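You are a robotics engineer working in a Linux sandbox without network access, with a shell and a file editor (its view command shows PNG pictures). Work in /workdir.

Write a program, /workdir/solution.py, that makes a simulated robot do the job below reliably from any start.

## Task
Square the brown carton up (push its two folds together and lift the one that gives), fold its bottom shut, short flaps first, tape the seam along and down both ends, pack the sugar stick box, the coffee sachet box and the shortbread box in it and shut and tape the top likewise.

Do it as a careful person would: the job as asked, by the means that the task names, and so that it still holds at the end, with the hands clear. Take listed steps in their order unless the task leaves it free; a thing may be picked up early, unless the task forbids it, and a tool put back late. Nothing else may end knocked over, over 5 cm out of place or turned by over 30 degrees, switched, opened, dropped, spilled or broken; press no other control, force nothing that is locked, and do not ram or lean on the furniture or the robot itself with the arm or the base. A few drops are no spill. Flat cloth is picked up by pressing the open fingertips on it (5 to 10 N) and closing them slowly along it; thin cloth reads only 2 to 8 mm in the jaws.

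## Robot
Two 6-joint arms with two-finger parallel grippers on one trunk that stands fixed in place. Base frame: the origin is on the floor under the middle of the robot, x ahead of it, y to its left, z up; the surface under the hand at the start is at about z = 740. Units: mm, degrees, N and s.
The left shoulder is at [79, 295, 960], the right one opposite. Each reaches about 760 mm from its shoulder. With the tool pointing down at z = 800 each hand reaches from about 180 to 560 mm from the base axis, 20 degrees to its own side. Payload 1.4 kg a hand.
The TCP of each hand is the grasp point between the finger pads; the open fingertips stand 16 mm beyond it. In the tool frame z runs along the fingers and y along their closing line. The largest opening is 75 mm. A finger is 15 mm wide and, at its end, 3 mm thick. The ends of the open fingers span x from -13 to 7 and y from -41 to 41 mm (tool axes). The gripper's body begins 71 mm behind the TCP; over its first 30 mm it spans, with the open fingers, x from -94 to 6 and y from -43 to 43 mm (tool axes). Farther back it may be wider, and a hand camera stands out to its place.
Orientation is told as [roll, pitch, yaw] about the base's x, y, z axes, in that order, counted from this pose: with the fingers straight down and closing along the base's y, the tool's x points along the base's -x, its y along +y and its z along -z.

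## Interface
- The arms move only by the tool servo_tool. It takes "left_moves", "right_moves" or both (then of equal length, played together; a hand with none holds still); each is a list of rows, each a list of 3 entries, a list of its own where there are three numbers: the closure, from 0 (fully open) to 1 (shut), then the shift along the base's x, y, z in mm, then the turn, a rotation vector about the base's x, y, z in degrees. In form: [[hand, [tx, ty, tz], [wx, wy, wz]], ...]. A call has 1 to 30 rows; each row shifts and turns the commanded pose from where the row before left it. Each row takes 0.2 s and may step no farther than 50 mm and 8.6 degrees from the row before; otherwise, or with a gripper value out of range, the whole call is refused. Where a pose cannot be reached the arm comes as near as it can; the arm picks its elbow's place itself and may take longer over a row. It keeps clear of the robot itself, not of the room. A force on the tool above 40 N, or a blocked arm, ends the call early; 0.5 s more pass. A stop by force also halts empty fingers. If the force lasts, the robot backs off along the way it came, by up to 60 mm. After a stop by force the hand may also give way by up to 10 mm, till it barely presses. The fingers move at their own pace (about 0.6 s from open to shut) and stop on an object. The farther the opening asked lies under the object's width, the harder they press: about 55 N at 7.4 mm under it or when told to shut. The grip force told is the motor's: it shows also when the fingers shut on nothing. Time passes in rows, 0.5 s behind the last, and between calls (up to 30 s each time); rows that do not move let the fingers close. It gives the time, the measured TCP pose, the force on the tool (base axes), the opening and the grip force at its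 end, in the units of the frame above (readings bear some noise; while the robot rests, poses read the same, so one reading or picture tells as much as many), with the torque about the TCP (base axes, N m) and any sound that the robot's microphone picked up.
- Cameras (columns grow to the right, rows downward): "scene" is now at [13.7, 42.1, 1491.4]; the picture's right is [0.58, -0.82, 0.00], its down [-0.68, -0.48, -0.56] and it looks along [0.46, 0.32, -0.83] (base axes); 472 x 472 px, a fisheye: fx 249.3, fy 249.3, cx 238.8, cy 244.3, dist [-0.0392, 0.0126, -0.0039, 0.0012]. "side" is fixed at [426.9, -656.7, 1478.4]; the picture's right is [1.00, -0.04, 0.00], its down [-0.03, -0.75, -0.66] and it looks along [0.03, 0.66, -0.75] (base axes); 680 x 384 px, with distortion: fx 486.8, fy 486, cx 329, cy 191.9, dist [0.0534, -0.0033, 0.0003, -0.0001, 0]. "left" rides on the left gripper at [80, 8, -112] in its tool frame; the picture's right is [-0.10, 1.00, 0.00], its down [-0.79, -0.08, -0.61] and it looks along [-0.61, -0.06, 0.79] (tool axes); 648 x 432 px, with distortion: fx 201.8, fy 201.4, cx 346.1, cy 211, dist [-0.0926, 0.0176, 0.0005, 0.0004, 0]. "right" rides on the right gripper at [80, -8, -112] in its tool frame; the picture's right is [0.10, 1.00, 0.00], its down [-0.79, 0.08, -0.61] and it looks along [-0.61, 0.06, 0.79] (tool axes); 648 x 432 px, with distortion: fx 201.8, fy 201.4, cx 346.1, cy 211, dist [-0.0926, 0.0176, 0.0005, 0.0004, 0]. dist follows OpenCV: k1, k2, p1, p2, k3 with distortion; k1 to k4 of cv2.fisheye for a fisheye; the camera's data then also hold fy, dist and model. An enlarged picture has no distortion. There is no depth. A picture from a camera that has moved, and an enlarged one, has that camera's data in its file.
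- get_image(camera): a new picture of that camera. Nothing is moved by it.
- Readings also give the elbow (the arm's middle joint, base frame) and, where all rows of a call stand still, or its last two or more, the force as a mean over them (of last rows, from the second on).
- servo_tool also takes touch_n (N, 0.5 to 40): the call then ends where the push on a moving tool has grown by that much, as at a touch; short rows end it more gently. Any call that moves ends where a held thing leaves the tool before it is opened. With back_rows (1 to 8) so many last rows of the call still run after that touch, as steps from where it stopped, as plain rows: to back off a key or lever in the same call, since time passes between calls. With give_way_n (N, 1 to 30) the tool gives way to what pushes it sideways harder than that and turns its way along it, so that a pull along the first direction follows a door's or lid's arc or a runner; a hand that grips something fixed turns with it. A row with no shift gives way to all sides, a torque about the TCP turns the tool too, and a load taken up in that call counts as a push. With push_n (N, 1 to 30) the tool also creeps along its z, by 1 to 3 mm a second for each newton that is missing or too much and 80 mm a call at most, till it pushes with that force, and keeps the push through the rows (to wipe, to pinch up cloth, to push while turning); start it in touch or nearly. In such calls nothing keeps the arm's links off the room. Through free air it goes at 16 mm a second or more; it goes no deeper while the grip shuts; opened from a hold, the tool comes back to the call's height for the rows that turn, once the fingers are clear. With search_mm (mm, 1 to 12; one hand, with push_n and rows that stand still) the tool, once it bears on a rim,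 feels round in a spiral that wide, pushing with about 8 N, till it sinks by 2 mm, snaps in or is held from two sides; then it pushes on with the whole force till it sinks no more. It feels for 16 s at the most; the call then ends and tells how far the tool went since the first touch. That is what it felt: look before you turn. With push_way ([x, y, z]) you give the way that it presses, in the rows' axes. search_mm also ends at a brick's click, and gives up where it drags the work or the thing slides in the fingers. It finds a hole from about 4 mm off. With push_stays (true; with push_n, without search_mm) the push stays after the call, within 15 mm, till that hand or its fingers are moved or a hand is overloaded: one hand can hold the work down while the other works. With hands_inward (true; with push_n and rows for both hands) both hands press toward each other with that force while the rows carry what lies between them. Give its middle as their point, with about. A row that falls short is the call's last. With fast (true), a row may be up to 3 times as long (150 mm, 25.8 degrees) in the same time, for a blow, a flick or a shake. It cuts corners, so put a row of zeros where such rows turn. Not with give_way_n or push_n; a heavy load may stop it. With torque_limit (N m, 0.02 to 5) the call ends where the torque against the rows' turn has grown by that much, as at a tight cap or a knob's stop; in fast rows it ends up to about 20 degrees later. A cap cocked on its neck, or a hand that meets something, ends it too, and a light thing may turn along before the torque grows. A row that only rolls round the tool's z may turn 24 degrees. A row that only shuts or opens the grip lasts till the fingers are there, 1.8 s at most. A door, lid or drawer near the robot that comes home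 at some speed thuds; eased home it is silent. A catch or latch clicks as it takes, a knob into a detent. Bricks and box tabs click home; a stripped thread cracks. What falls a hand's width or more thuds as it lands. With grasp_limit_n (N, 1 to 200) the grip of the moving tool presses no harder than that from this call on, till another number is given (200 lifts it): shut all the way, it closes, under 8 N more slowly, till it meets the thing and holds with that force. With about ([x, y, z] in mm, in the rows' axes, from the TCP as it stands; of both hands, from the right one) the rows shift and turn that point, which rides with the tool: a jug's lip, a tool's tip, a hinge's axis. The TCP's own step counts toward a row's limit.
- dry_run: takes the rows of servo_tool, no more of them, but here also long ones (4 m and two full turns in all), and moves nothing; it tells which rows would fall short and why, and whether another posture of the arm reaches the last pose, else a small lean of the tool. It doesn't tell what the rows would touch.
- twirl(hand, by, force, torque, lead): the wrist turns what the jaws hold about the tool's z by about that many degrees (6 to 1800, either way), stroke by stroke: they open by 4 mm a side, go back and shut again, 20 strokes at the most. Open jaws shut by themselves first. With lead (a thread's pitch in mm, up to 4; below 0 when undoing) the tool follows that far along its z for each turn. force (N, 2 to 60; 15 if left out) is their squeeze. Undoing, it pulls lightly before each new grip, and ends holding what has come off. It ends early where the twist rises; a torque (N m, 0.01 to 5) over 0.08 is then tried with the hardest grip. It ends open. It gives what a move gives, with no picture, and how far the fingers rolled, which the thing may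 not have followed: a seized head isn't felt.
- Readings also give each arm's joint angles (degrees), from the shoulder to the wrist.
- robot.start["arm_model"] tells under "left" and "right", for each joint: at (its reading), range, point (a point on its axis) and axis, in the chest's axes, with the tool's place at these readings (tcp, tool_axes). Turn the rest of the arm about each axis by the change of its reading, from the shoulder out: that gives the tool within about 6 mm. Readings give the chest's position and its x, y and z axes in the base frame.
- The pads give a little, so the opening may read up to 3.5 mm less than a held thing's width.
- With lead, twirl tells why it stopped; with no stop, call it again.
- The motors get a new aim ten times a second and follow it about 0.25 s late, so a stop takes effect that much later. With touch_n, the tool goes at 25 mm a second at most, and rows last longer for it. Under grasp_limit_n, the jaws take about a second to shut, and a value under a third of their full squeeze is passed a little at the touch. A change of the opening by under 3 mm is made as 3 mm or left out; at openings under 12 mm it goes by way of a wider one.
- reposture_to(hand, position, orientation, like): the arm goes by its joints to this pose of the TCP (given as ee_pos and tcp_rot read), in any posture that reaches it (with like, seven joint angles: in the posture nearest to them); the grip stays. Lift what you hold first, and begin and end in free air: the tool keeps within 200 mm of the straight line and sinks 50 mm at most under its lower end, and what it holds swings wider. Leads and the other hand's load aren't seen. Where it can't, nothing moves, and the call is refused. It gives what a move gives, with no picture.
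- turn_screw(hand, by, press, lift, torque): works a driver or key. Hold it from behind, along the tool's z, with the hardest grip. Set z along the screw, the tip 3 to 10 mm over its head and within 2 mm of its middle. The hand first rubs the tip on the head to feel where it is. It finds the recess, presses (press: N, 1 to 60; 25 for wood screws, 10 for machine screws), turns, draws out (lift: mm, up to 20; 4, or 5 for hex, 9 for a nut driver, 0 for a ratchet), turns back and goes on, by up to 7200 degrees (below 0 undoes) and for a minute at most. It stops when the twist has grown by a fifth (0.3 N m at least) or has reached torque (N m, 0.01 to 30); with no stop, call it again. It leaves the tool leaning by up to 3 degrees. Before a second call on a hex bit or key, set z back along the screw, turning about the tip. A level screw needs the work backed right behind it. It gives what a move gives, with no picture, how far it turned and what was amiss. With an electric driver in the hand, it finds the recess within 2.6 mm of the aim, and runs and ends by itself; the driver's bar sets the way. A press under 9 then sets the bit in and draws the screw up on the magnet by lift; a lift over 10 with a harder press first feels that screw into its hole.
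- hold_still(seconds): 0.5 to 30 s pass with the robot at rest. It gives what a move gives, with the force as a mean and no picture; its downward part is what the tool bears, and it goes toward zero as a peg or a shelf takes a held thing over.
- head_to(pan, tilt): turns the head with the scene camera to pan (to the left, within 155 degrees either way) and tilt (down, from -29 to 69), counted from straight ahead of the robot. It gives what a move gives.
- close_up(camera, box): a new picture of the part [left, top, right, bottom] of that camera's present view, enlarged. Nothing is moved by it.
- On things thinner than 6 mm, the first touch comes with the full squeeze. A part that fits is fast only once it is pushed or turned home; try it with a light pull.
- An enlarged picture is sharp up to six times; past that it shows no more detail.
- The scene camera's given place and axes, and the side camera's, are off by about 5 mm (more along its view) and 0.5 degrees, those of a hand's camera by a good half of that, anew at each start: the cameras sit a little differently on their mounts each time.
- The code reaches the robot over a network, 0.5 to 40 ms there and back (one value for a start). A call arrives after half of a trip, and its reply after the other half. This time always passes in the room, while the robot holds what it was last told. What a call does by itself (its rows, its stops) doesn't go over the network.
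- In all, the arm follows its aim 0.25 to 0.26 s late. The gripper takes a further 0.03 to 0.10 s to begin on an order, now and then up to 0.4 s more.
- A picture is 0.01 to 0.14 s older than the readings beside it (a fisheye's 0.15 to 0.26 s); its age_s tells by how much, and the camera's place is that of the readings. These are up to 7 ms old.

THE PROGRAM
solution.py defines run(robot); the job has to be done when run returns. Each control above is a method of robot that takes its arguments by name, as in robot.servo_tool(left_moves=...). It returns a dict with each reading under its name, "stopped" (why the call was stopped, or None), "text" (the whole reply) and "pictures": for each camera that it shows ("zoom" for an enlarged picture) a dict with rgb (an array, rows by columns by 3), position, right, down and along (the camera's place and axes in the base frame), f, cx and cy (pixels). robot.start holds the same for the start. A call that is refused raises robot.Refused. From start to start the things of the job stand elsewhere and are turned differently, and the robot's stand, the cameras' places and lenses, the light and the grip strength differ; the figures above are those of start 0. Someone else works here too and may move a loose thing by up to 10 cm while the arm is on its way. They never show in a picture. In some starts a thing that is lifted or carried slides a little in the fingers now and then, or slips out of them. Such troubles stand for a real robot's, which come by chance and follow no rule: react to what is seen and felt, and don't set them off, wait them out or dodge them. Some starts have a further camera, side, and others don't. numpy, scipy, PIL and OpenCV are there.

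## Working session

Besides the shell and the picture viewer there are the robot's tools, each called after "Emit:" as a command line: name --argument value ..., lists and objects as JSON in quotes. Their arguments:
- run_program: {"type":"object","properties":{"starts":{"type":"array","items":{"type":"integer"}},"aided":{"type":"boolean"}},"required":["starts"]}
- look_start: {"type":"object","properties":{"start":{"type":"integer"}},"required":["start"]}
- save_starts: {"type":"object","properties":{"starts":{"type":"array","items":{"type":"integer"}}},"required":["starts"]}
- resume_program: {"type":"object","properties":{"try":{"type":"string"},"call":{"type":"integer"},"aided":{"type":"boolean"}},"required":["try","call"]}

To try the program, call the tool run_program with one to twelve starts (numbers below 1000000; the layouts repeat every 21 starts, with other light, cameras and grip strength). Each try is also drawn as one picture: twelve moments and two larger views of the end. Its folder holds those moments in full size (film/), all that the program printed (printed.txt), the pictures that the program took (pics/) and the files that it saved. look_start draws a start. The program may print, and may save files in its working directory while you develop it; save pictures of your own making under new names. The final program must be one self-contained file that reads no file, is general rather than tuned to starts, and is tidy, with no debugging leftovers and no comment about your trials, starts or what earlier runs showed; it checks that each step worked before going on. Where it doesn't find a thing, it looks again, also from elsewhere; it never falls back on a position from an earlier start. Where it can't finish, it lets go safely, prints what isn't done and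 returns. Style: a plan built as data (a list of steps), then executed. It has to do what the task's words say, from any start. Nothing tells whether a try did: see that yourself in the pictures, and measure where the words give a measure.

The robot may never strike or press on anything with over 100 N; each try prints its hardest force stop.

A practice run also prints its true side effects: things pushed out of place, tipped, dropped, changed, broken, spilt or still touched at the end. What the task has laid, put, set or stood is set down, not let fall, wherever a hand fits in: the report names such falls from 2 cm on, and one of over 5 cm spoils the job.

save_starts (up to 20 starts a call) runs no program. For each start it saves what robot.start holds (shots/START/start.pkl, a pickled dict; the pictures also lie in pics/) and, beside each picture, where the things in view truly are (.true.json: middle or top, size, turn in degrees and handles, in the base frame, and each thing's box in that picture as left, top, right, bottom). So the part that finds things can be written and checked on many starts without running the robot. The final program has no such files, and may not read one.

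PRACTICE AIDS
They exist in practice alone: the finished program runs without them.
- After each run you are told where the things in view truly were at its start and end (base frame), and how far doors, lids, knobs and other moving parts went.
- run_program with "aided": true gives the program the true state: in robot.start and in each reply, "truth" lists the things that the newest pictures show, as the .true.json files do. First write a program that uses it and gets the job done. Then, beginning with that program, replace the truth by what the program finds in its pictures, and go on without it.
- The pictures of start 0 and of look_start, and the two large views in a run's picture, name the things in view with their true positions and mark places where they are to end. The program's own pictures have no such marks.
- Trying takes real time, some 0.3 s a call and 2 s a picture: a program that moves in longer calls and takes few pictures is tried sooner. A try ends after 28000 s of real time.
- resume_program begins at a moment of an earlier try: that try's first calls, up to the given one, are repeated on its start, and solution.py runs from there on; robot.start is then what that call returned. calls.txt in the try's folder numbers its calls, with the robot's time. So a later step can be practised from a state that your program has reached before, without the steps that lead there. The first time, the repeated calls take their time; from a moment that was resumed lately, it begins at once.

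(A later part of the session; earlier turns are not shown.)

```bash
cd /workdir && cat src/e_job.py
```

```text
# ---------------------------------------------------------------- the job

def close_to(pose, other, distance=10.0, angle=5.0):
    return np.linalg.norm(pose.p - other.p) < distance and np.linalg.norm(turn_between(pose.R, other.R)) < angle


def wedge(carton, pitch, lean):
    """Fingers coming down from over the carton's left end, closing across it."""
    return rot(carton.a, pitch) @ rot(carton.n, -lean) @ pointing(-Z, -carton.a)


def on_left_flap(carton, angle, force=0.0, gap=0.0):
    radius, pitch, lean, swing = lookup(angle, [(30, 69, 16, 38, 16), (60, 65, 14, 38, 12), (90, 62, 8, 35, 5), (120, 64, 2, 30, 0), (150, 70, 0, 26, 0)])
    return pressing(carton.flap('left'), angle, radius, 0 * Z, rot(Z, swing) @ wedge(carton, pitch, lean), force, gap, 0.75)


def on_right_flap(carton, angle, force=0.0, gap=0.0):
    direction, tilt, roll = lookup(angle, [(10, 78, 26, -62), (98, 100, 18, -75)])
    return pressing(carton.flap('right'), angle, 62, 46 * carton.n, tilted(carton.yaw + direction, tilt, roll), force, gap)


def on_front_flap(carton, angle, force=0.0, gap=0.0):
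    return pressing(carton.flap('front'), angle, np.interp(angle, (30, 90), (66, 58)), 60 * carton.a, tilted(carton.yaw + 115, 42), force, gap)


def on_back_flap(carton, angle, force=0.0, gap=0.0):
    """Parted jaws, the farther finger on the back flap and the nearer one over the front flap."""
    flap, spot = carton.flap('back'), np.array([0, 26, 14.0])
    point = flap.hinge - 75 * carton.a + 61 * flap.along(angle) + (4 + gap) * flap.outward(angle)
    return placed(point, wedge(carton, -8, 44), spot, PARTED).pushing(-flap.outward(angle) * force * 72 / 61, spot)


def over_both_flaps(carton, pitch=0.0):
    return placed(carton.on_top(-75, 0, 6), wedge(carton, pitch, 42), grip=PARTED)


def by_long_flap(carton, side, angle=0.0):
    return pinching(carton.flap(side), angle, -103 * carton.a, 68 * carton.a, 65)


def by_handle(carton, angle=0.0, side='back'):
    """The grasp on a long flap by which the open carton is held and carried."""
    return pinching(carton.flap(side), angle, -30 * carton.a, 50 * carton.a, 68)


def by_right_flap(carton, angle=0.0):
    return pinching(carton.flap('right'), angle, 0 * Z, 35 * carton.n)


def box_grasp(box, way, lean):
    """Jaws across a box, the fingers leaning along it, one way or the other."""
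    along = way * box.axes[:, 0]
    R = rot(np.cross(Z, along), -lean) @ pointing(-Z, -along)
    return Pose(box.centre + (box.size[2] / 2 - 8) * Z - 8 * along, R, OPEN)


def dragging(arm, point, force=0 * Z):
    """One fingertip of the parted jaws on top of a thing, the arm stretched as need be."""
    R, spot = tilted(heading(point - arm.base), 25, -55 * arm.sign), TIP + [0, 17 * arm.sign, 0]
    pose = arm.eased(placed(point, R, spot, 0.6), spot, 10)
    return arm.firmly(pose, force, spot, 72) if force.any() else pose


def towing(box, way, direction):
    """Where a fingertip tows a box by one end, and where its middle gets. It swings round gently, as a pull across the box would tip it."""
    axis, arm = heading(way * box.axes[:, 0]), box.size[0] / 2 - 38
    swing = np.clip(wrapped(direction - axis), -45, 45)
    point = box.centre + box.axes @ [way * arm, -way * swing / 5, box.size[2] / 2]
    for _ in range(11):
        yield point, point - arm * toward(axis)
        swing = np.clip(wrapped(direction - axis), -45, 45)
        point, axis = point + 20 * toward(axis + swing), axis + swing / 4


# where the carton is worked on and the gun is laid (x, y, yaw): with room enough, and with the instruction sheet close by
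PLACES = {'squaring': [(432, -218, -78), (385, -225, -87)], 'folding': [(440, -80, -42), (408, -140, -50)],
          'taping': [(440, -80, -35), (378, -162, -52)], 'lying': [(466, -77, -50), (432, -100, -64)],
          'packing': [(426, -62, -42), (405, -105, -47)], 'gun': [(455, -422, 55), (385, -490, 45)]}
# how far the roller lies across the seam from where the joints tell, by the gun's lean
WRIST_GIVE = [(-22, -8), (12, 0), (35, 3), (54, 9)]
FACING = -8
# joint angles, like those of the job, at which each hand's camera is shown the things on the table
POSTURES = {
    'left': [(45, 55, 52, 62, 90, 40), (20, 40, 80, 40, 85, -15), (15, 30, 100, 25, 50, 5), (35, 25, 105, 15, 70, 70),
             (60, 15, 130, -30, 110, 90), (55, 20, 105, 35, 110, 40), (40, 20, 115, 10, 105, 10), (45, 25, 105, 15, 105, -45),
             (40, 5, 145, -25, 110, -5), (65, -5, 160, -25, 130, -65), (35, -10, 135, 15, 105, 15), (30, 0, 145, -15, 90, 25)],
    'right': [(-35, 40, 85, 60, 70, 80), (5, 20, 110, 25, 95, -30), (20, 25, 100, 40, 100, 0), (30, 30, 100, 0, 75, -20),
              (85, 5, 145, -40, 150, 65), (30, 40, 75, 55, 60, -100), (25, 30, 100, 45, 40, -95), (20, 35, 90, 40, 50, -55),
              (0, 40, 70, 65, 100, -65), (-20, 35, 80, 60, 60, -55), (-25, 45, 80, 30, 40, -45), (-35, 40, 85, 30, 45, -105)]}
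BRACE = 0.85
PACKING_LEAN = 22
LEANS = (PACKING_LEAN, 30, 42, 6)
# where each box goes: across the carton, how far the hand leans off the wall, and on which other box
PACKING = {'sugar stick box': (37, 8, None), 'coffee sachet box': (-33, -7, None), 'shortbread box': (-30, -4, 'coffee sachet box')}


class Job:
    def __init__(self, robot):
        self.body = Body(robot)
        self.left, self.right = self.body.arms
        self.go, self.move = self.body.go, self.body.move
        self.eyes = Eyes(self.body)
        self.room = self.carton = self.gun = self.gun_home = self.gun_hold = self.gun_in_hand = self.box_in_hand = None
        self.goods, self.packed, self.strokes = {}, {}, 0
        self.offset = self.trim = 0 * Z

    # ------------------------------------------------------------ looking and getting there

    def obstacles(self):
        things = [self.gun, *self.goods.values(), *(self.room.fixtures if self.room else [])]
        return [box for box in things if box is not None] + (self.carton.panels() if self.carton else [])

    def others(self, thing):
        return [box for box in self.obstacles() if box is not thing]

    def travel(self, arm, *goals):
        self.body.travel(arm, goals, self.obstacles())

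    def park(self, *arms):
        for arm in arms or self.body.arms:
            goal = Pose(np.array([260, -520.0 * arm.sign, 980]), tilted(-25 * arm.sign, 25), OPEN)
            if not close_to(arm.pose, goal):
                self.travel(arm, goal)

    def gripping(self, arm):
        return arm.aim.grip == SHUT and self.body.opening(arm) > 1.2

    def idle(self, arm):
        return not arm.pose.wrench.any() and not self.gripping(arm)

    def search(self, what, see, known):
        """What a look finds. Failing that, look all over the table and from elsewhere, idle hands out of the way."""
        thing = see(not known)
        for pan in (FACING, FACING + 25, FACING - 25):
            if thing is not None:
                return thing
            for arm in filter(self.idle, self.body.arms):
                self.park(arm)
            self.eyes.face(pan)
            thing = see(True)
            if pan != FACING:
                self.eyes.face(FACING)
        if thing is None:
            raise Trouble(f'the {what} is not to be seen')
        return thing

    def see_carton(self):
        self.carton = self.search('carton', partial(self.eyes.carton, self.carton), self.carton)
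        return self.carton

    def see_gun(self):
        for _ in range(1 if self.gun else 3):
            self.gun = self.search('tape gun', partial(self.eyes.gun, self.gun, [*self.carton.panels(), *self.goods.values()]), self.gun)
        return self.gun

    def see_goods(self):
        guesses = {name: self.goods.get(name) for name in GOODS if name not in self.packed}
        self.goods = self.search(' or '.join(guesses), partial(self.eyes.goods, guesses, self.carton), all(guesses.values()))
        return self.goods

    def see_things(self):
        return np.array([thing.centre for thing in (self.see_carton(), *self.see_goods().values(), self.see_gun())])

    def approach(self, see, poses):
        """Bring hands to their poses by a thing, and follow it if it has been moved meanwhile."""
        for _ in range(5):
            thing = see()
            behind = {arm: pose for arm, pose in poses(thing).items() if not close_to(arm.pose, pose, 15, 7)}
            if not behind:
                return thing
            for arm, pose in behind.items():
                self.travel(arm, pose)
        raise Trouble('the thing does not stay in its place')

    def rise(self, arm):
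        """Lift a hand that is in or by the carton straight up over its flaps."""
        if self.carton and np.linalg.norm((arm.pose.p - self.carton.centre)[:2]) < 170:
            self.go(arm, arm.eased(arm.pose.shifted(max(0, self.carton.centre[2] + 175 - arm.pose.p[2]) * Z)))

    def let_go(self):
        """Put down what the hands hold, and take them clear."""
        for arm in self.body.arms[::-1]:
            pose, push = self.body.measured(arm).gripping(arm.aim.grip), arm.pose.wrench[:3]
            if self.body.opening(arm) < 12:
                arm.unload()
            with suppress(Trouble):
                if len(arm.load):
                    self.go(arm, arm.bearing(pose), arm.bearing(arm.eased(pose.shifted(70 * Z))))
                elif self.gripping(arm):
                    self.go(arm, pose, *[pose.gripping(HALF)] * 2, arm.eased(pose.gripping(HALF).backed(70)))
                else:
                    self.go(arm, pose, arm.eased(pose.shifted(-70 * unit(push)) if push.any() else pose.backed(70)))
                self.rise(arm)
            if len(arm.load):
                with suppress(Trouble):
                    self.rest_gun() if arm is self.right else self.put_box(*self.box_in_hand)
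        for arm in self.body.arms:
            with suppress(Trouble):
                self.park(arm)

    def together(self, stages, **options):
        """Lead both hands through stages, each of which has a pose for either."""
        self.move({arm: [stage[arm] for stage in stages] for arm in self.body.arms}, **options)

    def settle(self, arm, pose):
        """Correct the aim until the hand has really got to a pose; gives the correction."""
        shift = np.zeros(3)
        for _ in range(3):
            self.go(arm, pose.shifted(shift), step=12)
            error = pose.p - self.body.measured(arm).p
            if np.linalg.norm(error) < 4:
                break
            if np.linalg.norm(error) > 30:
                raise Trouble(f'the {arm.side} hand is held back')
            shift = shift + error
        return shift

    # ------------------------------------------------------------ holding flaps

    def shut_on_flap(self, arm, *path):
        try:
            self.go(arm, *path, grasp_limit_n=200)
        except Slipped:
            self.go(arm, path[-1], step=10)
        if not 1.2 < self.body.opening(arm) < 6:
            raise Trouble(f'the {arm.side} hand has not got the flap (jaws at {self.body.opening(arm)} mm)')

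    def take_flap(self, arm, pose):
        self.go(arm, pose.backed(45).gripping(OPEN), pose.gripping(OPEN))
        self.shut_on_flap(arm, pose.gripping(HALF), pose)

    def leave_flap(self, arm, back=80):
        pose = arm.pose.relaxed().gripping(0.55)
        self.go(arm, arm.pose.relaxed(), pose, pose, pose.backed(back))

    def bend(self, arm, grasp, start, end):
        self.go(arm, *[grasp(angle) for angle in np.linspace(start, end, 6)[1:]], turn=4.5)
        hand = self.body.measured(arm)  #D
        print('   bend', start, end, self.body.opening(arm), (hand.p - arm.pose.p).round(), np.linalg.norm(turn_between(hand.R, arm.pose.R)).round())  #D
        if not 1.2 < self.body.opening(arm) < 7.5:
            raise Trouble('the flap does not bend')

    def crease(self, side, start):
        """Bend the long flap in the left hand so far in, and for so long, that it stays half shut."""
        grasp = partial(by_long_flap, self.carton, side)
        self.bend(self.left, grasp, start, 66)
        self.carton.flaps[side] = 37.0
        self.body.wait(10)
        self.bend(self.left, grasp, 66, 38)
        self.leave_flap(self.left, 75)

    def push_flap(self, arm, touch, start, end, brace=BRACE):
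        """Push a flap over as hard as it takes, while the other hand holds the carton against a share of the push."""
        base = self.body.arms[arm is self.left]
        holding, shift, extra = base.pose, 0 * Z, 0.0
        trace = []  #D
        rest = self.body.measured(base).p
        self.go(arm, touch(start, 0, 4), step=8)
        for angle in np.linspace(start, end, round((end - start) / 12) + 1):
            for _ in range(3):
                pose = touch(angle, np.interp(angle - start, (0, 12 + start / 2, 45, 120), (3.5, 8.5, 8.5, 5)) + extra)
                against = holding.pushing(-brace * pose.wrench[:3] * [1, 1, 0], holding.R.T @ (pose.p + pose.R @ TIP - holding.p))
                self.move({arm: [pose.shifted(shift)], base: [against]}, step=10)
                lag = pose.p - self.body.measured(arm).p + self.body.measured(base).p - rest
                push = unit(pose.wrench[:3])
                behind = lag @ push
                if np.linalg.norm(lag - min(behind, 0) * push) > 35:
                    raise Trouble('the flap is stuck')
                extra = np.clip(extra + behind / 6, -2, 5) if angle > start else 0.0
                shift = 0.8 * shift + 0.5 * (lag - behind * push)
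                trace.append(round(behind))  #D
                if behind < 8:
                    break
        print('   push', start, end, trace)  #D
        self.go(base, holding)
        return shift

    # ------------------------------------------------------------ steps

    def survey(self):
        self.park()
        self.eyes.face(FACING)
        self.eyes.learn_wood()
        self.eyes.calibrate()
        self.room = self.eyes.room()
        self.see_things()
        self.gun_home = self.gun

    def calibrate_hand(self, side):
        """Learn where a hand truly is from what its camera shows in many postures."""
        body, arm = self.body, getattr(self, side)
        views, hands, before = [], [], self.see_things()
        for posture in np.array(POSTURES[side], float):
            if arm.gaps([posture], OPEN, self.obstacles()).min() > 25:
                self.travel(arm, arm.pose_at(posture, OPEN))
                body.wait(.5)
                views.append(self.eyes.hand_view(arm))
                hands.append(body.read(arm))
        self.park(arm)
        if np.linalg.norm(self.see_things() - before, axis=1).max() > 8:
            raise Trouble('a thing has been moved meanwhile')
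        fit = self.eyes.calibrate_hand(arm, views, hands, self.carton, self.goods, self.gun)
        print('   hand', side, len(views), round(fit, 2), arm.offsets, np.linalg.norm([arm.error(q)[:3] for q in arm.postures], axis=1).round())  #D
        body.resync(arm, OPEN)
< truncated lines 307-775 >
...it lies where the carton is to be squared up."""
        place, gun = self.squaring_place(), self.see_gun()
        space = on_table(place.x, place.y, place.yaw, (500, 290, 100))
        while space.distance(np.concatenate(gun_outline(gun.centre, gun.axes))).min() <= 0:
            gun = replace(gun, centre=gun.centre + 30 * place.a)
        self.move_gun(gun)

    def lay_gun_ready(self):
        self.move_gun(self.gun_stand())

    def put_gun_back(self):
        self.move_gun(self.gun_home)

    def spread_long_flaps(self):
        """Bend the long flaps a little outward, as one that leans in bars the short ones."""
        left, right = self.left, self.right
        carton = self.bring_to_fold()
        self.go(right, by_right_flap(carton).pushing(-6 * Z))
        for side in ('back', 'front'):
            grasp = partial(by_handle, carton, side=side)
            if self.idle(left):
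                self.travel(left, grasp().backed(75).gripping(OPEN))
                self.take_flap(left, grasp())
            self.bend(left, grasp, 0, -20)
            self.body.wait(5)
            self.bend(left, grasp, -20, -4)
            self.leave_flap(left)
        self.leave_flap(right)
        self.park()

    def bring_to_fold(self):
        """Draw the carton to its place by the back flap, and take the right flap as well."""
        left, right = self.left, self.right
        self.carton = replace(self.take_handle().between(self.place('folding'), 1), corner=90.0)
        self.go(left, by_handle(self.carton), step=10, turn=3)
        self.settle(left, by_handle(self.carton))
        carton = self.carton = replace(self.see_carton(), corner=90.0)
        if carton.tip or not carton.near(self.place('folding'), 35, 10):
            raise Trouble('the carton does not come to its place')
        self.go(left, by_handle(carton, -4))
        self.travel(right, by_right_flap(carton).backed(75).gripping(OPEN))
        self.take_flap(right, by_right_flap(carton))
        return carton

    def fold_left_flap(self):
        """Bend the left flap in so far that it stays shut, while the right hand holds the carton by the right one."""
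        left, right = self.left, self.right
        carton = self.bring_to_fold()
        self.bend(right, lambda angle: by_right_flap(carton, angle), 0, 22)
        carton.flaps = dict(carton.flaps, right=22.0)
        self.leave_flap(left)
        self.travel(left, on_left_flap(carton, 0, 0, 35))
        carton.flaps['left'] = 146.0
        self.push_flap(left, partial(on_left_flap, carton), 0, 146)
        self.body.wait(15)
        self.go(left, *[on_left_flap(carton, angle, 0, 4) for angle in np.linspace(146, 80, 5)],
                on_left_flap(carton, 60, 0, 30), on_left_flap(carton, 30, 0, 50), step=12)
        carton.flaps['left'] = 86.0

    def fold_right_flap(self):
        """Hold the right flap down until the front flap has come over it."""
        left, right = self.left, self.right
        carton = self.see_carton() if self.idle(right) else self.carton
        if carton.flaps['front']:
            return
        self.travel(left, by_long_flap(carton, 'front').backed(75).gripping(OPEN))
        self.take_flap(left, by_long_flap(carton, 'front'))
        if not self.idle(right):
            self.bend(right, lambda angle: by_right_flap(carton, angle), 22, 10)
            self.leave_flap(right, 60)
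        carton.flaps['right'] = 10.0
        self.travel(right, on_right_flap(carton, 10, 0, 28))
        carton.flaps['right'] = 98.0
        self.push_flap(right, partial(on_right_flap, carton), 10, 98)
        self.body.wait(8)
        self.bend(left, lambda angle: by_long_flap(carton, 'front', angle), 0, 32)
        self.go(right, on_right_flap(carton, 90, 0, 4), right.eased(on_right_flap(carton, 90).shifted(85 * Z), TIP), step=15)
        carton.flaps['right'] = 86.0
        self.crease('front', 32)

    def press_front_flap(self, brace):
        right, carton = self.right, self.carton
        carton.flaps['front'] = 37.0
        self.travel(right, on_front_flap(carton, 36, 0, 30))
        carton.flaps['front'] = 90.0
        self.push_flap(right, partial(on_front_flap, carton), 36, 90, brace)
        self.go(right, on_front_flap(carton, 90, 12), step=8)

    def fold_long_flaps(self):
        """Turn the carton for taping, press the front flap down with the right hand, and crease the back one."""
        left = self.left
        if self.carton.flaps['back']:
            return
        carton = self.approach(self.see_carton, lambda carton: {left: by_long_flap(carton, 'back').backed(75).gripping(OPEN)})
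        self.take_flap(left, by_long_flap(carton, 'back'))
        self.carton = carton.between(self.place('taping'), 1)
        self.go(left, by_long_flap(self.carton, 'back'), step=10, turn=2)
        self.press_front_flap(BRACE)
        self.crease('back', 0)

    def hold_flaps_shut(self):
        """Press the back flap down beside the front one, and level the left hand on both by feeling each."""
        left, right, carton = self.left, self.right, self.see_carton()
        carton.flaps['back'] = 37.0
        if self.idle(right):
            self.press_front_flap(0)
        self.travel(left, on_back_flap(carton, 36, 0, 22))
        carton.flaps['back'] = 90.0
        shift = self.push_flap(left, partial(on_back_flap, carton), 36, 90, 0) * [1, 1, 0]

        def fingertips(pitch):
            self.go(left, left.firmly(over_both_flaps(carton, pitch).shifted(shift), -22 * Z), turn=4)
            hand = self.body.measured(left)
            return [(hand.p + hand.R @ (TIP + side * 26 * Y) - carton.on_top())[2] for side in (1, -1)]

        far, near = fingertips(-9)[0], fingertips(7)[1]
        print('   tips', round(far, 1), round(near, 1))  #D
        if max(far, near) > 25 or abs(far - near) > 12:
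            raise Trouble('the long flaps do not shut')
        fingertips(far - near - 1.3)
        self.go(right, on_front_flap(carton, 80, 0, 20), on_front_flap(carton, 60, 0, 40), step=25)

    def roller(self, u, above, lean, force=0 * Z, across=0.0):
        """The right hand's pose that has the gun's roller at a place by the carton's top."""
        across = across - lookup(lean, WRIST_GIVE)[0] + (0, 6, -6)[self.strokes % 3]
        (spot, hold), point = self.gun_in_hand, self.carton.on_top(u, across, above) + self.offset + self.trim
        poses = [placed(point, hanging(-self.carton.a, lean + more) @ hold, spot) for more in range(0, 14, 2)]
        pose = next((pose for pose in poses if self.right.margin(pose) > 8), poses[-1])
        return self.right.bearing(pose).pushing(force, spot)

    def draw(self, *stages, step=8):
        """Lead the roller through stages. Where it strays, trim the aim; where it bears on the carton, note the surface."""
        self.go(self.right, *[self.roller(*stage) for stage in stages], step=step)
        hand, pose = self.body.measured(self.right), self.right.pose
        error = pose.p - self.trim - hand.p + (pose.R - hand.R) @ self.gun_in_hand[0]
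        if np.linalg.norm(error) > 35:
            raise Trouble('the tape gun is held back')
        push = unit(stages[-1][3]) if np.any(stages[-1][3:4]) else 0 * Z
        self.offset = self.offset - push * (error @ push)
        self.trim = self.trim + 0.8 * (error - push * (error @ push))
        return np.linalg.norm(error)

    def bring_roller(self, *stages):
        """Draw through the air, until the roller is really at the last stage."""
        for _ in range(4):
            if self.draw(*stages) < 3.5:
                return
            stages = stages[-1:]

    def gun_way(self):
        """Poses that swing the gun round and upright low over the table, and then raise it by the carton's right end."""
        stand, load, end = self.gun_stand(), self.right.load, self.roller(190, 35, 0)
        start, yaw, poses = gun_grasp(stand, FROM_AHEAD).p, heading(stand.axes[:, 0]), []
        for swung in np.linspace(0, 1, 7):
            R = rot(Z, yaw + swung * (self.carton.yaw + 270 - yaw)) @ rot(Y, 90 * swung ** 1.6) @ FROM_AHEAD
            x, y, _ = start + swung ** 3 * (end.p - start)
            poses.append(Pose(np.array([x, y, TABLE + 32 + (load[:, 3] - load[:, :3] @ R[2]).max()]), R))
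        return poses + [end]

    def lift_gun(self):
        """Take the gun, and find how it sits in the fingers by setting its roller on the top, off the seam."""
        right = self.right
        gun = self.approach(self.see_gun, lambda gun: {right: gun_grasp(gun, FROM_AHEAD).backed(80).gripping(OPEN)})
        self.take_gun(gun, FROM_AHEAD)
        self.gun_in_hand = in_hand(GUN_ROLLER, FROM_AHEAD), FROM_AHEAD
        self.offset = self.trim = 0 * Z
        self.travel(right, *self.gun_way())
        self.go(right, self.roller(85, 35, 12, across=-48))
        self.go(right, self.roller(85, 25, 12, across=-48), self.roller(85, 2, 12, -2 * Z, -48), step=7)
        self.body.wait(1)
        hand, (spot, hold) = self.body.measured(right), self.gun_in_hand
        seen = self.eyes.roller(hand, hand.p + hand.R @ spot, hand.R @ hold.T, self.see_carton().on_top(above=ROLLER_RADIUS)[2])
        if seen is None:
            raise Trouble('the roller is not to be seen on the carton')
        point, axes = seen
        if np.linalg.norm(point - hand.p - hand.R @ spot) > 42:
            raise Trouble('the gun has slid in the fingers')
        self.gun_in_hand = hand.R.T @ (point - hand.p), axes.T @ hand.R
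        self.go(right, self.roller(90, 35, 12, across=-40), self.roller(170, 35, 0), self.roller(158, -50, -22))

    def tape_seam(self):
        """Draw tape up the right end, along the seam and down the left end."""
        left, carton, draw = self.left, self.carton, self.draw
        a, n, end = carton.a, carton.n, LENGTH / 2 + BOARD + ROLLER_RADIUS
        for side in (0, 7, -7, 14, -14):
            self.bring_roller((end + 14, -50, -22, 0 * Z, side))
            self.bring_roller((end + 10, -45, -22, 0 * Z, side))
            self.body.sounds = ''
            draw((end, -44, -22, 0 * Z, side), (end, -43, -22, -5 * a, side), step=5)
            draw((end, -30, -22, -6 * a, side), step=4)
            if 'rip' in self.body.sounds:
                break
            draw((end + 14, -34, -22, 0 * Z, side))
        else:
            raise Trouble('the tape does not take')
        for height in (-56, -30, -10):
            draw((end, height, -22, -5.5 * a, side), step=4)
        self.go(self.right, self.roller(end, 8, -22, -5 * a, side), self.roller(end, 22, -22, -4 * a, side), step=5)
        self.bring_roller((100, 30, -10), (104, 24, 18))
        draw((104, 8, 18), (104, 8, 18), (104, 12, 18, -2 * Z), (104, 12, 18, -6 * Z), step=5)
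        draw((114, 12, 18, -6 * Z), step=4)
        draw((82, 12, 18, -6 * Z), step=4)
        draw((52, 12, 20, -6 * Z), step=4)
        lifted = left.pose.relaxed().shifted(8 * Z)
        hold = placed(carton.on_top(-30, 68, 3), tilted(carton.yaw - 45, 52, -45))
        self.go(left, lifted, lifted, lifted.shifted(-35 * a), lifted.shifted(40 * n - 70 * a + 20 * Z).gripping(HALF),
                hold.shifted(70 * n - 60 * a + 35 * Z), hold.shifted(20 * n + 35 * Z), hold.shifted(15 * Z),
                left.firmly(hold, -22 * Z), step=25)
        self.see_carton()
        draw((-36, 12, 35, -6 * Z), step=4)
        draw((-100, 12, 46, -6 * Z), step=4)
        draw((-117, 12, 48, -6 * Z), step=4)
        self.bring_roller((-118, 18, 50), (-end - 14, 20, 52))
        self.bring_roller((-end - 12, -12, 54))
        draw((-end, -12, 54), (-end, -12, 54, 5.2 * a))
        draw((-end, -32, 54, 5.2 * a), step=4)
        draw((-end, -52, 54, 5.2 * a), step=4)
        self.go(self.right, self.roller(-end, -50, 35, 3 * a), turn=3)
        draw((-end - 30, -50, 35))
        way_back = (-end - 30, -50, 35), (-end - 30, 35, 35), (-40, 35, 28), (80, 35, 14), (190, 35, 0)
        self.move({left: [hold.shifted(15 * Z), hold.shifted(70 * n - 60 * a + 35 * Z)],
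                   self.right: [self.roller(*stage) for stage in way_back]}, step=28)

    def rest_gun(self):
        """Lay the gun on its stand, by the way it came if it is upright."""
        right, stand = self.right, self.gun_stand()
        if len(right.load):
            upright = abs(right.pose.R[2, 2]) < .5
            self.travel(right, *self.gun_way()[::-1] if upright else [gun_grasp(stand, self.gun_hold).shifted(32 * Z)])
            self.leave_gun(stand)

    def clear_away(self):
        self.rest_gun()
        self.park(self.right, self.left)
        self.see_carton()
        self.lay_gun_ready()

    def check_tape(self):
        right, carton = self.right, self.see_carton()
        bare = self.eyes.bare_top(carton)
        self.travel(right, Pose(carton.on_top(235, -60, 70), tilted(carton.yaw + 90, 60, -30), OPEN))
        self.body.wait(.5)
        bare += self.eyes.bare_end(carton, right)
        self.park(right)
        self.strokes = self.strokes + 1 if bare else 0
        if bare:
            raise Trouble(f'{bare} mm of the seam are bare')
        self.carton.taped = True


# ---------------------------------------------------------------- the plan

@dataclass(eq=False)
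class Step:
    """Something to do, and the steps that lead up to it again after trouble."""
    name: str
    action: Callable
    lead_up: list = field(default_factory=list)


def shutting(end):
    """The steps that fold and tape one end of the carton."""
    ready = Step('lay the tape gun ready', Job.lay_gun_ready)
    hold = Step(f'hold the {end} shut', Job.hold_flaps_shut)
    lift = Step(f'take the tape gun to the {end}', Job.lift_gun, [ready, hold])
    tape = Step(f'tape the {end}', Job.tape_seam, [ready, hold, lift])
    rest = Step(f'lay the tape gun beside the {end}', Job.clear_away)
    return [ready,
            Step(f'fold the left {end} flap', Job.fold_left_flap, [Step(f'spread the long {end} flaps', Job.spread_long_flaps)]),
            Step(f'fold the right {end} flap', Job.fold_right_flap),
            Step(f'fold the long {end} flaps', Job.fold_long_flaps),
            hold, lift, tape, rest,
            Step(f'see that the {end} is taped', Job.check_tape, [ready, hold, lift, tape, rest])]


CLEARING = [Step('set the goods ready', Job.tidy_goods), Step('lay the tape gun aside', Job.lay_gun_aside),
            Step('slide the carton into place', Job.slide_carton)]
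TIPPING = Step('tip the carton over', Job.lay_down)
PLAN = [
    Step('look round', Job.survey),
    *[Step(f'calibrate the {side} hand', partial(Job.calibrate_hand, side=side)) for side in POSTURES],
    *CLEARING,
    Step('square the carton up', Job.square_up, CLEARING),
    Step('stand the carton bottom up', Job.stand_up),
    *shutting('bottom'),
    TIPPING,
    Step('stand the carton top up', Job.stand_up, [TIPPING]),
    *[Step(f'pack the {name}', partial(Job.pack, name=name)) for name in GOODS],
    *shutting('top'),
    Step('put the tape gun back', Job.put_gun_back),
]
```

```bash
cd /workdir && sed -n 305,560p src/e_job.py
```

```text
        print('   hand', side, len(views), round(fit, 2), arm.offsets, np.linalg.norm([arm.error(q)[:3] for q in arm.postures], axis=1).round())  #D
        body.resync(arm, OPEN)
        if fit < .6:
            raise Trouble(f'the {side} hand sees the things elsewhere than the head does')

    def best_grasp(self, box, leans, others):
        """The way and lean at which the left hand takes a box best, or None."""
        left, rated = self.left, []
        for way, lean in ((way, lean) for lean in leans for way in (1, -1)):
            pose = box_grasp(box, way, lean)
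            reach = min(left.margin(pose.shifted(height * Z)) for height in (0, 70))
            if reach > 6:
                room = left.gaps([left.joints(pose)], OPEN, others).min()
                rated.append((min(reach, 20) + 3 * min(room, 6) - abs(lean - PACKING_LEAN) / 10, room, way, lean))
        return max(rated)[2:] if rated and max(rated)[1] > -6 else None

    def spot(self, purpose):
        roomy, cramped = np.array(PLACES[purpose], float)
        room = min([sheet.distance(np.array([440, -200, TABLE])) for sheet in self.room.fixtures], default=np.inf)
        return roomy + (cramped - roomy) * np.interp(room, (125, 235), (1, 0))

    def place(self, purpose):
        return Carton(*self.spot(purpose), tip=90 * (purpose == 'lying'))

    def squaring_place(self):
        """The nearest place of the flat carton at which both hands have room to square it up."""
        carton, spot, slack = self.carton, self.spot('squaring'), np.array([17, 22, 2])
        x, y, yaw = np.clip([carton.x, carton.y, carton.yaw], spot - slack, spot + slack)
        return replace(carton, x=max(x, self.room.front + 100), y=y, yaw=yaw)

    def work_space(self):
        """Boxes that cover the table where the carton is going to be handled, and where goods are to be towed."""
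        carton, boxes = self.carton, []
        for box in self.goods.values():
            if self.best_grasp(box, LEANS, []) is None:
                way = heading(self.left.base - box.centre)
                boxes.append(on_table(*(box.centre + 100 * toward(way))[:2], way, (200, 130, 100)))
        if carton.corner < 60:
            place = self.squaring_place()
            stages = [carton.between(place, k) for k in (0, .5, 1)]
            boxes += [on_table(stage.x, stage.y, stage.yaw, (LENGTH + WIDTH + 20, 290, 100)) for stage in stages]
            boxes.append(on_table(*place.at(-LENGTH)[:2], place.yaw, (90, 110, 100)))
            carton = place.standing_at(place.at(-WIDTH / 2 - 14))
        if carton.tip or not carton.floored:
            boxes.append(on_table(*self.spot('packing'), (LENGTH + 90, 280, 100)))
        stages = [carton.between(self.place('folding'), k) for k in (0, .5, 1)]
        return boxes + [on_table(stage.x, stage.y, stage.yaw, (LENGTH + 50, 280, 100)) for stage in stages]

    def well_placed(self, box, others):
        return (min(space.distance(box.points(4)).min() for space in self.work_space()) > 0
                and self.best_grasp(box, [PACKING_LEAN], others) is not None)

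    def free_places(self, name):
        """Places for a box where it is out of the way and easy to take, the nearest first."""
        box, others, places = self.goods[name], self.others(self.goods[name]), []
        for x in np.arange(self.room.front + 50, 600, 25):
            for y in np.arange(100, self.room.left - 50, 25):
                for yaw in (0, -45, -90, 45):
                    place = on_table(x, y, yaw, box.size)
                    roomy = on_table(x, y, yaw, box.size + [30, 75, 0]).points(5)
                    corners = place.points()
                    if (corners[:, 0].min() > self.room.front + 20 and corners[:, 1].max() < self.room.left - 20
                            and all(other.distance(roomy).min() > 0 for other in others)):
                        places.append(place)
        places.sort(key=lambda place: np.linalg.norm(place.centre - box.centre))
        return (place for place in places if self.well_placed(replace(place, size=place.size + [30, 30, 0]), others))

    def take_box(self, name, leans):
        """Lift a box with the left hand, aiming aside if a finger lands on it; gives the lean of the grasp."""
        left = self.left

        def choice(goods):
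            way_and_lean = self.best_grasp(goods[name], leans, self.others(goods[name]))
            if way_and_lean is None:
                raise Trouble(f'the {name} cannot be taken where it is')
            return way_and_lean

        def above(height, goods):
            return {left: box_grasp(goods[name], *choice(goods)).shifted(height * Z)}

        self.approach(self.see_goods, partial(above, 75))
        for aside in (0, 10, -10, 20, -20):
            self.go(left, above(45, self.goods)[left], step=10)
            goods = self.approach(self.see_goods, partial(above, 45))
            box, (way, lean) = goods[name], choice(goods)
            pose = box_grasp(box, way, lean).shifted(aside * box.axes[:, 1])
            self.go(left, pose.shifted(45 * Z), pose, step=14)
            if self.body.measured(left).p[2] < pose.p[2] + 12:
                break
        self.go(left, pose.gripping(SHUT), grasp_limit_n=18)
        if abs(self.body.opening(left) + 2 - box.size[1:]).min() > 6:
            self.go(left, pose, pose, pose.shifted(70 * Z))
            raise Trouble(f'the left hand has not got the {name}')
        balls = box.centre + np.outer((-40, 0, 40), box.axes[:, 0])
        left.load = np.c_[(balls - pose.p) @ pose.R, [28] * 3]
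        left.weight, left.mass_centre = GOODS_WEIGHT, left.load[1, :3]
        self.box_in_hand = name, self.goods.pop(name), lean
        self.go(left, left.bearing(pose.gripping(SHUT).shifted(70 * Z)), step=15)
        return lean

    def set_box_down(self, pose, nudge=0 * Z):
        left = self.left
        pose = pose.gripping(SHUT)
        above = left.eased(pose.shifted(45 * Z), spare=16)
        shift = self.settle(left, left.bearing(above))
        self.go(left, *[left.bearing(left.eased(pose.shifted(shift + 10 * Z + way))) for way in (0, nudge)],
                left.eased(pose.shifted(shift * [1, 1, 0] + nudge - 3 * Z)), step=8)
        left.unload()
        pose = left.pose.gripping(1 - (self.body.opening(left) + 13) / JAWS)
        self.go(left, pose, pose, pose, above.gripping(pose.grip), step=12)

    def put_box(self, name, place, lean):
        """Set the box in the left hand down on the table."""
        left, poses = self.left, [box_grasp(place, way, lean) for way in (1, -1)]
        pose = max(poses, key=lambda pose: min(left.margin(pose), left.margin(pose.shifted(70 * Z))))
        self.travel(left, pose.gripping(SHUT).shifted(70 * Z))
        self.set_box_down(pose)
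        self.goods[name] = place

    def drag_nearer(self, name):
        """Tow a box that is out of reach toward the left arm by a fingertip on its top."""
        def plan(goods):
            box, others, rated = goods[name], self.others(goods[name]), []
            for arm, way, aside in product(self.body.arms, (1, -1), range(-75, 76, 15)):
                points = []
                for point, middle in towing(box, way, heading(self.left.base - box.centre) + aside):
                    if (min(arm.margin(dragging(arm, point + height * Z)) for height in (0, 50)) < 4
                            or min(other.distance(point + 8 * Z) for other in others) < 40
                            or middle[0] < self.room.front + 70 or middle[1] > self.room.left - 70):
                        break
                    points = points + [point]
                    before, after = (np.linalg.norm((place - self.left.base)[:2]) for place in (box.centre, middle))
                    if len(points) > 3 and after < before - 15:
                        stretch = np.linalg.norm(points - arm.base, axis=1).max()
                        rated.append((max(after, 500) + max(stretch, 650) + 2 * len(points), arm, points))
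            if not rated:
                raise Trouble(f'the {name} is out of reach')
            return min(rated, key=lambda option: option[0])[1:]

        def waiting(goods):
            arm, points = plan(goods)
            return {arm: dragging(arm, points[0] + 50 * Z)}

        arm, points = plan(self.approach(self.see_goods, waiting))
        shift = self.settle(arm, dragging(arm, points[0] + 25 * Z)) * [1, 1, 0]
        points = [point + shift for point in points]
        self.go(arm, dragging(arm, points[0] + 8 * Z), dragging(arm, points[0], -4 * Z), step=9)
        self.go(arm, *[dragging(arm, point, 1.5 * unit(point - last) - 4 * Z) for last, point in zip(points, points[1:])], step=12)
        self.go(arm, dragging(arm, points[-1]), dragging(arm, points[-1] + 50 * Z))

    def tidy_goods(self):
        """Move the goods that are in the carton's way or out of reach."""
        for _ in range(12):
            goods = self.see_goods()
            astray = [name for name, box in goods.items() if not self.well_placed(box, self.others(box))]
            if not astray:
                return
            astray.sort(key=lambda name: np.linalg.norm(goods[name].centre - self.left.base))
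            handy = [name for name in astray if self.best_grasp(goods[name], LEANS, self.others(goods[name]))]
            name, place = next(((name, place) for name in handy for place in self.free_places(name)), (None, None))
            if name:
                self.put_box(name, place, self.take_box(name, LEANS))
            elif handy == astray:
                raise Trouble(f'there is no room for the {astray[0]}')
            else:
                self.drag_nearer(next(name for name in astray if name not in handy))
            self.park()
        raise Trouble('the goods are not ready')

    def put_in(self, name):
        """Set a box down at the right end of the carton, clear of the left flap; gives the height at which its top then lies over the floor."""
        left, (across, roll, under) = self.left, PACKING[name]
        self.take_box(name, [PACKING_LEAN])
        carton, size, floor = self.see_carton(), GOODS[name], self.packed.get(under, 0)
        top = floor + size[1] + size[2] - self.body.opening(left) - 2

        def over(u, n, t, roll=0.0):
            return left.eased(Pose(carton.at(u, n, t), rot(carton.a, roll) @ wedge(carton, 0, PACKING_LEAN)))

        depth = -SHORT_HINGE + BOARD / 2 + floor + size[2] - 8 + abs(roll) * .45
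        entry = [over(5, 0, 195), over(15, 0, 140), over(30, 0, 100), over(36, across * .5, depth + 65, roll * .5)]
        self.travel(left, entry[0])
        self.go(left, *map(left.bearing, entry[1:]), step=14)
        self.set_box_down(over(38, across, depth, roll), 14 * carton.a)
        self.go(left, *[pose.gripping(left.pose.grip) for pose in entry[:0:-1]], over(5, 0, 175).gripping(left.pose.grip), step=16)
        self.park()
        return top

    def pack(self, name):
        top = GOODS[name][2]
        for _ in range(3):
            if self.eyes.shows_inside(self.see_carton(), name):
                self.packed[name] = top
                self.goods.pop(name, None)
                return
            self.tidy_goods()
            top = self.put_in(name)
        raise Trouble(f'the {name} is not in the carton')

    def slide_carton(self):
        """Slide the flat carton to its place under a fingertip of each hand."""
        def fingers(carton, height=0.0, press=0.0, goal=None):
            poses = {}
            for arm in self.body.arms:
                point = carton.at(120 * arm.sign) * [1, 1, 0]
                pull = 0 * Z if goal is None else goal.at(120 * arm.sign) * [1, 1, 0] - point
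                poses[arm] = dragging(arm, point + (TABLE + 11 + height) * Z, 4.5 * pull / max(np.linalg.norm(pull), 10) - press * Z)
            return poses

        for _ in range(4):
            if self.see_carton().near(self.squaring_place(), 16, 4):
                return
            carton = self.approach(self.see_carton, lambda carton: fingers(carton, 40))
            place = self.squaring_place()
            beyond = carton.between(place, 2)
            self.together([fingers(carton, 8), fingers(carton, 0, 8)], step=9)
            self.together([fingers(carton.between(place, k), 0, 8, beyond) for k in np.linspace(0, 1, 6)], step=10)
            self.together([fingers(place, 0, 8), fingers(place), fingers(place, 40)], step=12)
            self.carton = place
        raise Trouble('the carton does not come to its place')

    def square_up(self):
        """Push the two folds together, lift the one that gives, and crease the tube well past square."""
        left, right = self.left, self.right

        def hands(carton):
            """Where the left fold is to be pushed to, the finger that stops it there, and the one by the right fold."""
            a, away = carton.a, np.cross(Z, carton.a)
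            reach = LENGTH / 2 + WIDTH / 2 * cos_sin(carton.corner)[0]
            stop = carton.at(-reach - 14) * [1, 1, 0] + TABLE * Z
            upright = pointing(-Z, -away)
            leaning = left.eased(touching(stop - 3 * a, -Z, rot(away, -32) @ upright), TIP, 14).R
            return stop, touching(stop - 3 * a, -Z, leaning), touching(stop + (2 * reach + 36) * a, -Z, rot(away, -4) @ upright)

        def waiting(carton):
            _, backing, lifter = hands(carton)
            return {left: backing.shifted(35 * Z), right: lifter.shifted(35 * Z)}

        carton = self.approach(self.see_carton, waiting)
        a, away = carton.a, np.cross(Z, carton.a)
        stop, backing, lifter = hands(carton)
        R = lifter.R
        self.move({left: [backing.shifted(8 * Z), backing.pushing(-4 * Z), backing.pushing(-14 * Z)],
                   right: [lifter.shifted(8 * Z), lifter.pushing(-3 * Z)]}, step=8)
        backing = replace(backing, p=self.body.measured(left).p)
        lifter = lifter.shifted((self.body.measured(right).p - lifter.p) * Z)
        self.go(right, lifter.shifted(1.5 * Z), lifter.shifted(1.5 * Z - 31 * a).pushing(-4 * a), step=7)
        lifter = replace(lifter, p=self.body.measured(right).p * [1, 1, 0] + lifter.p * Z)
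        spot = np.array([0, 5, 4.0])
        hinge = lifter.p + R @ spot - (WIDTH + 7) * a - 8.5 * Z
        for force, lift in ((12, 10), (18, 15), (23, 19), (26, 23), (26, 33)):
            self.move({left: [backing.pushing(0.7 * force * a - 14 * Z)] * 3,
                       right: [lifter.shifted(lift * Z).pushing(-force * a, spot)] * 3}, step=10)

        def fold(angle):
            c, s = cos_sin(angle)
```

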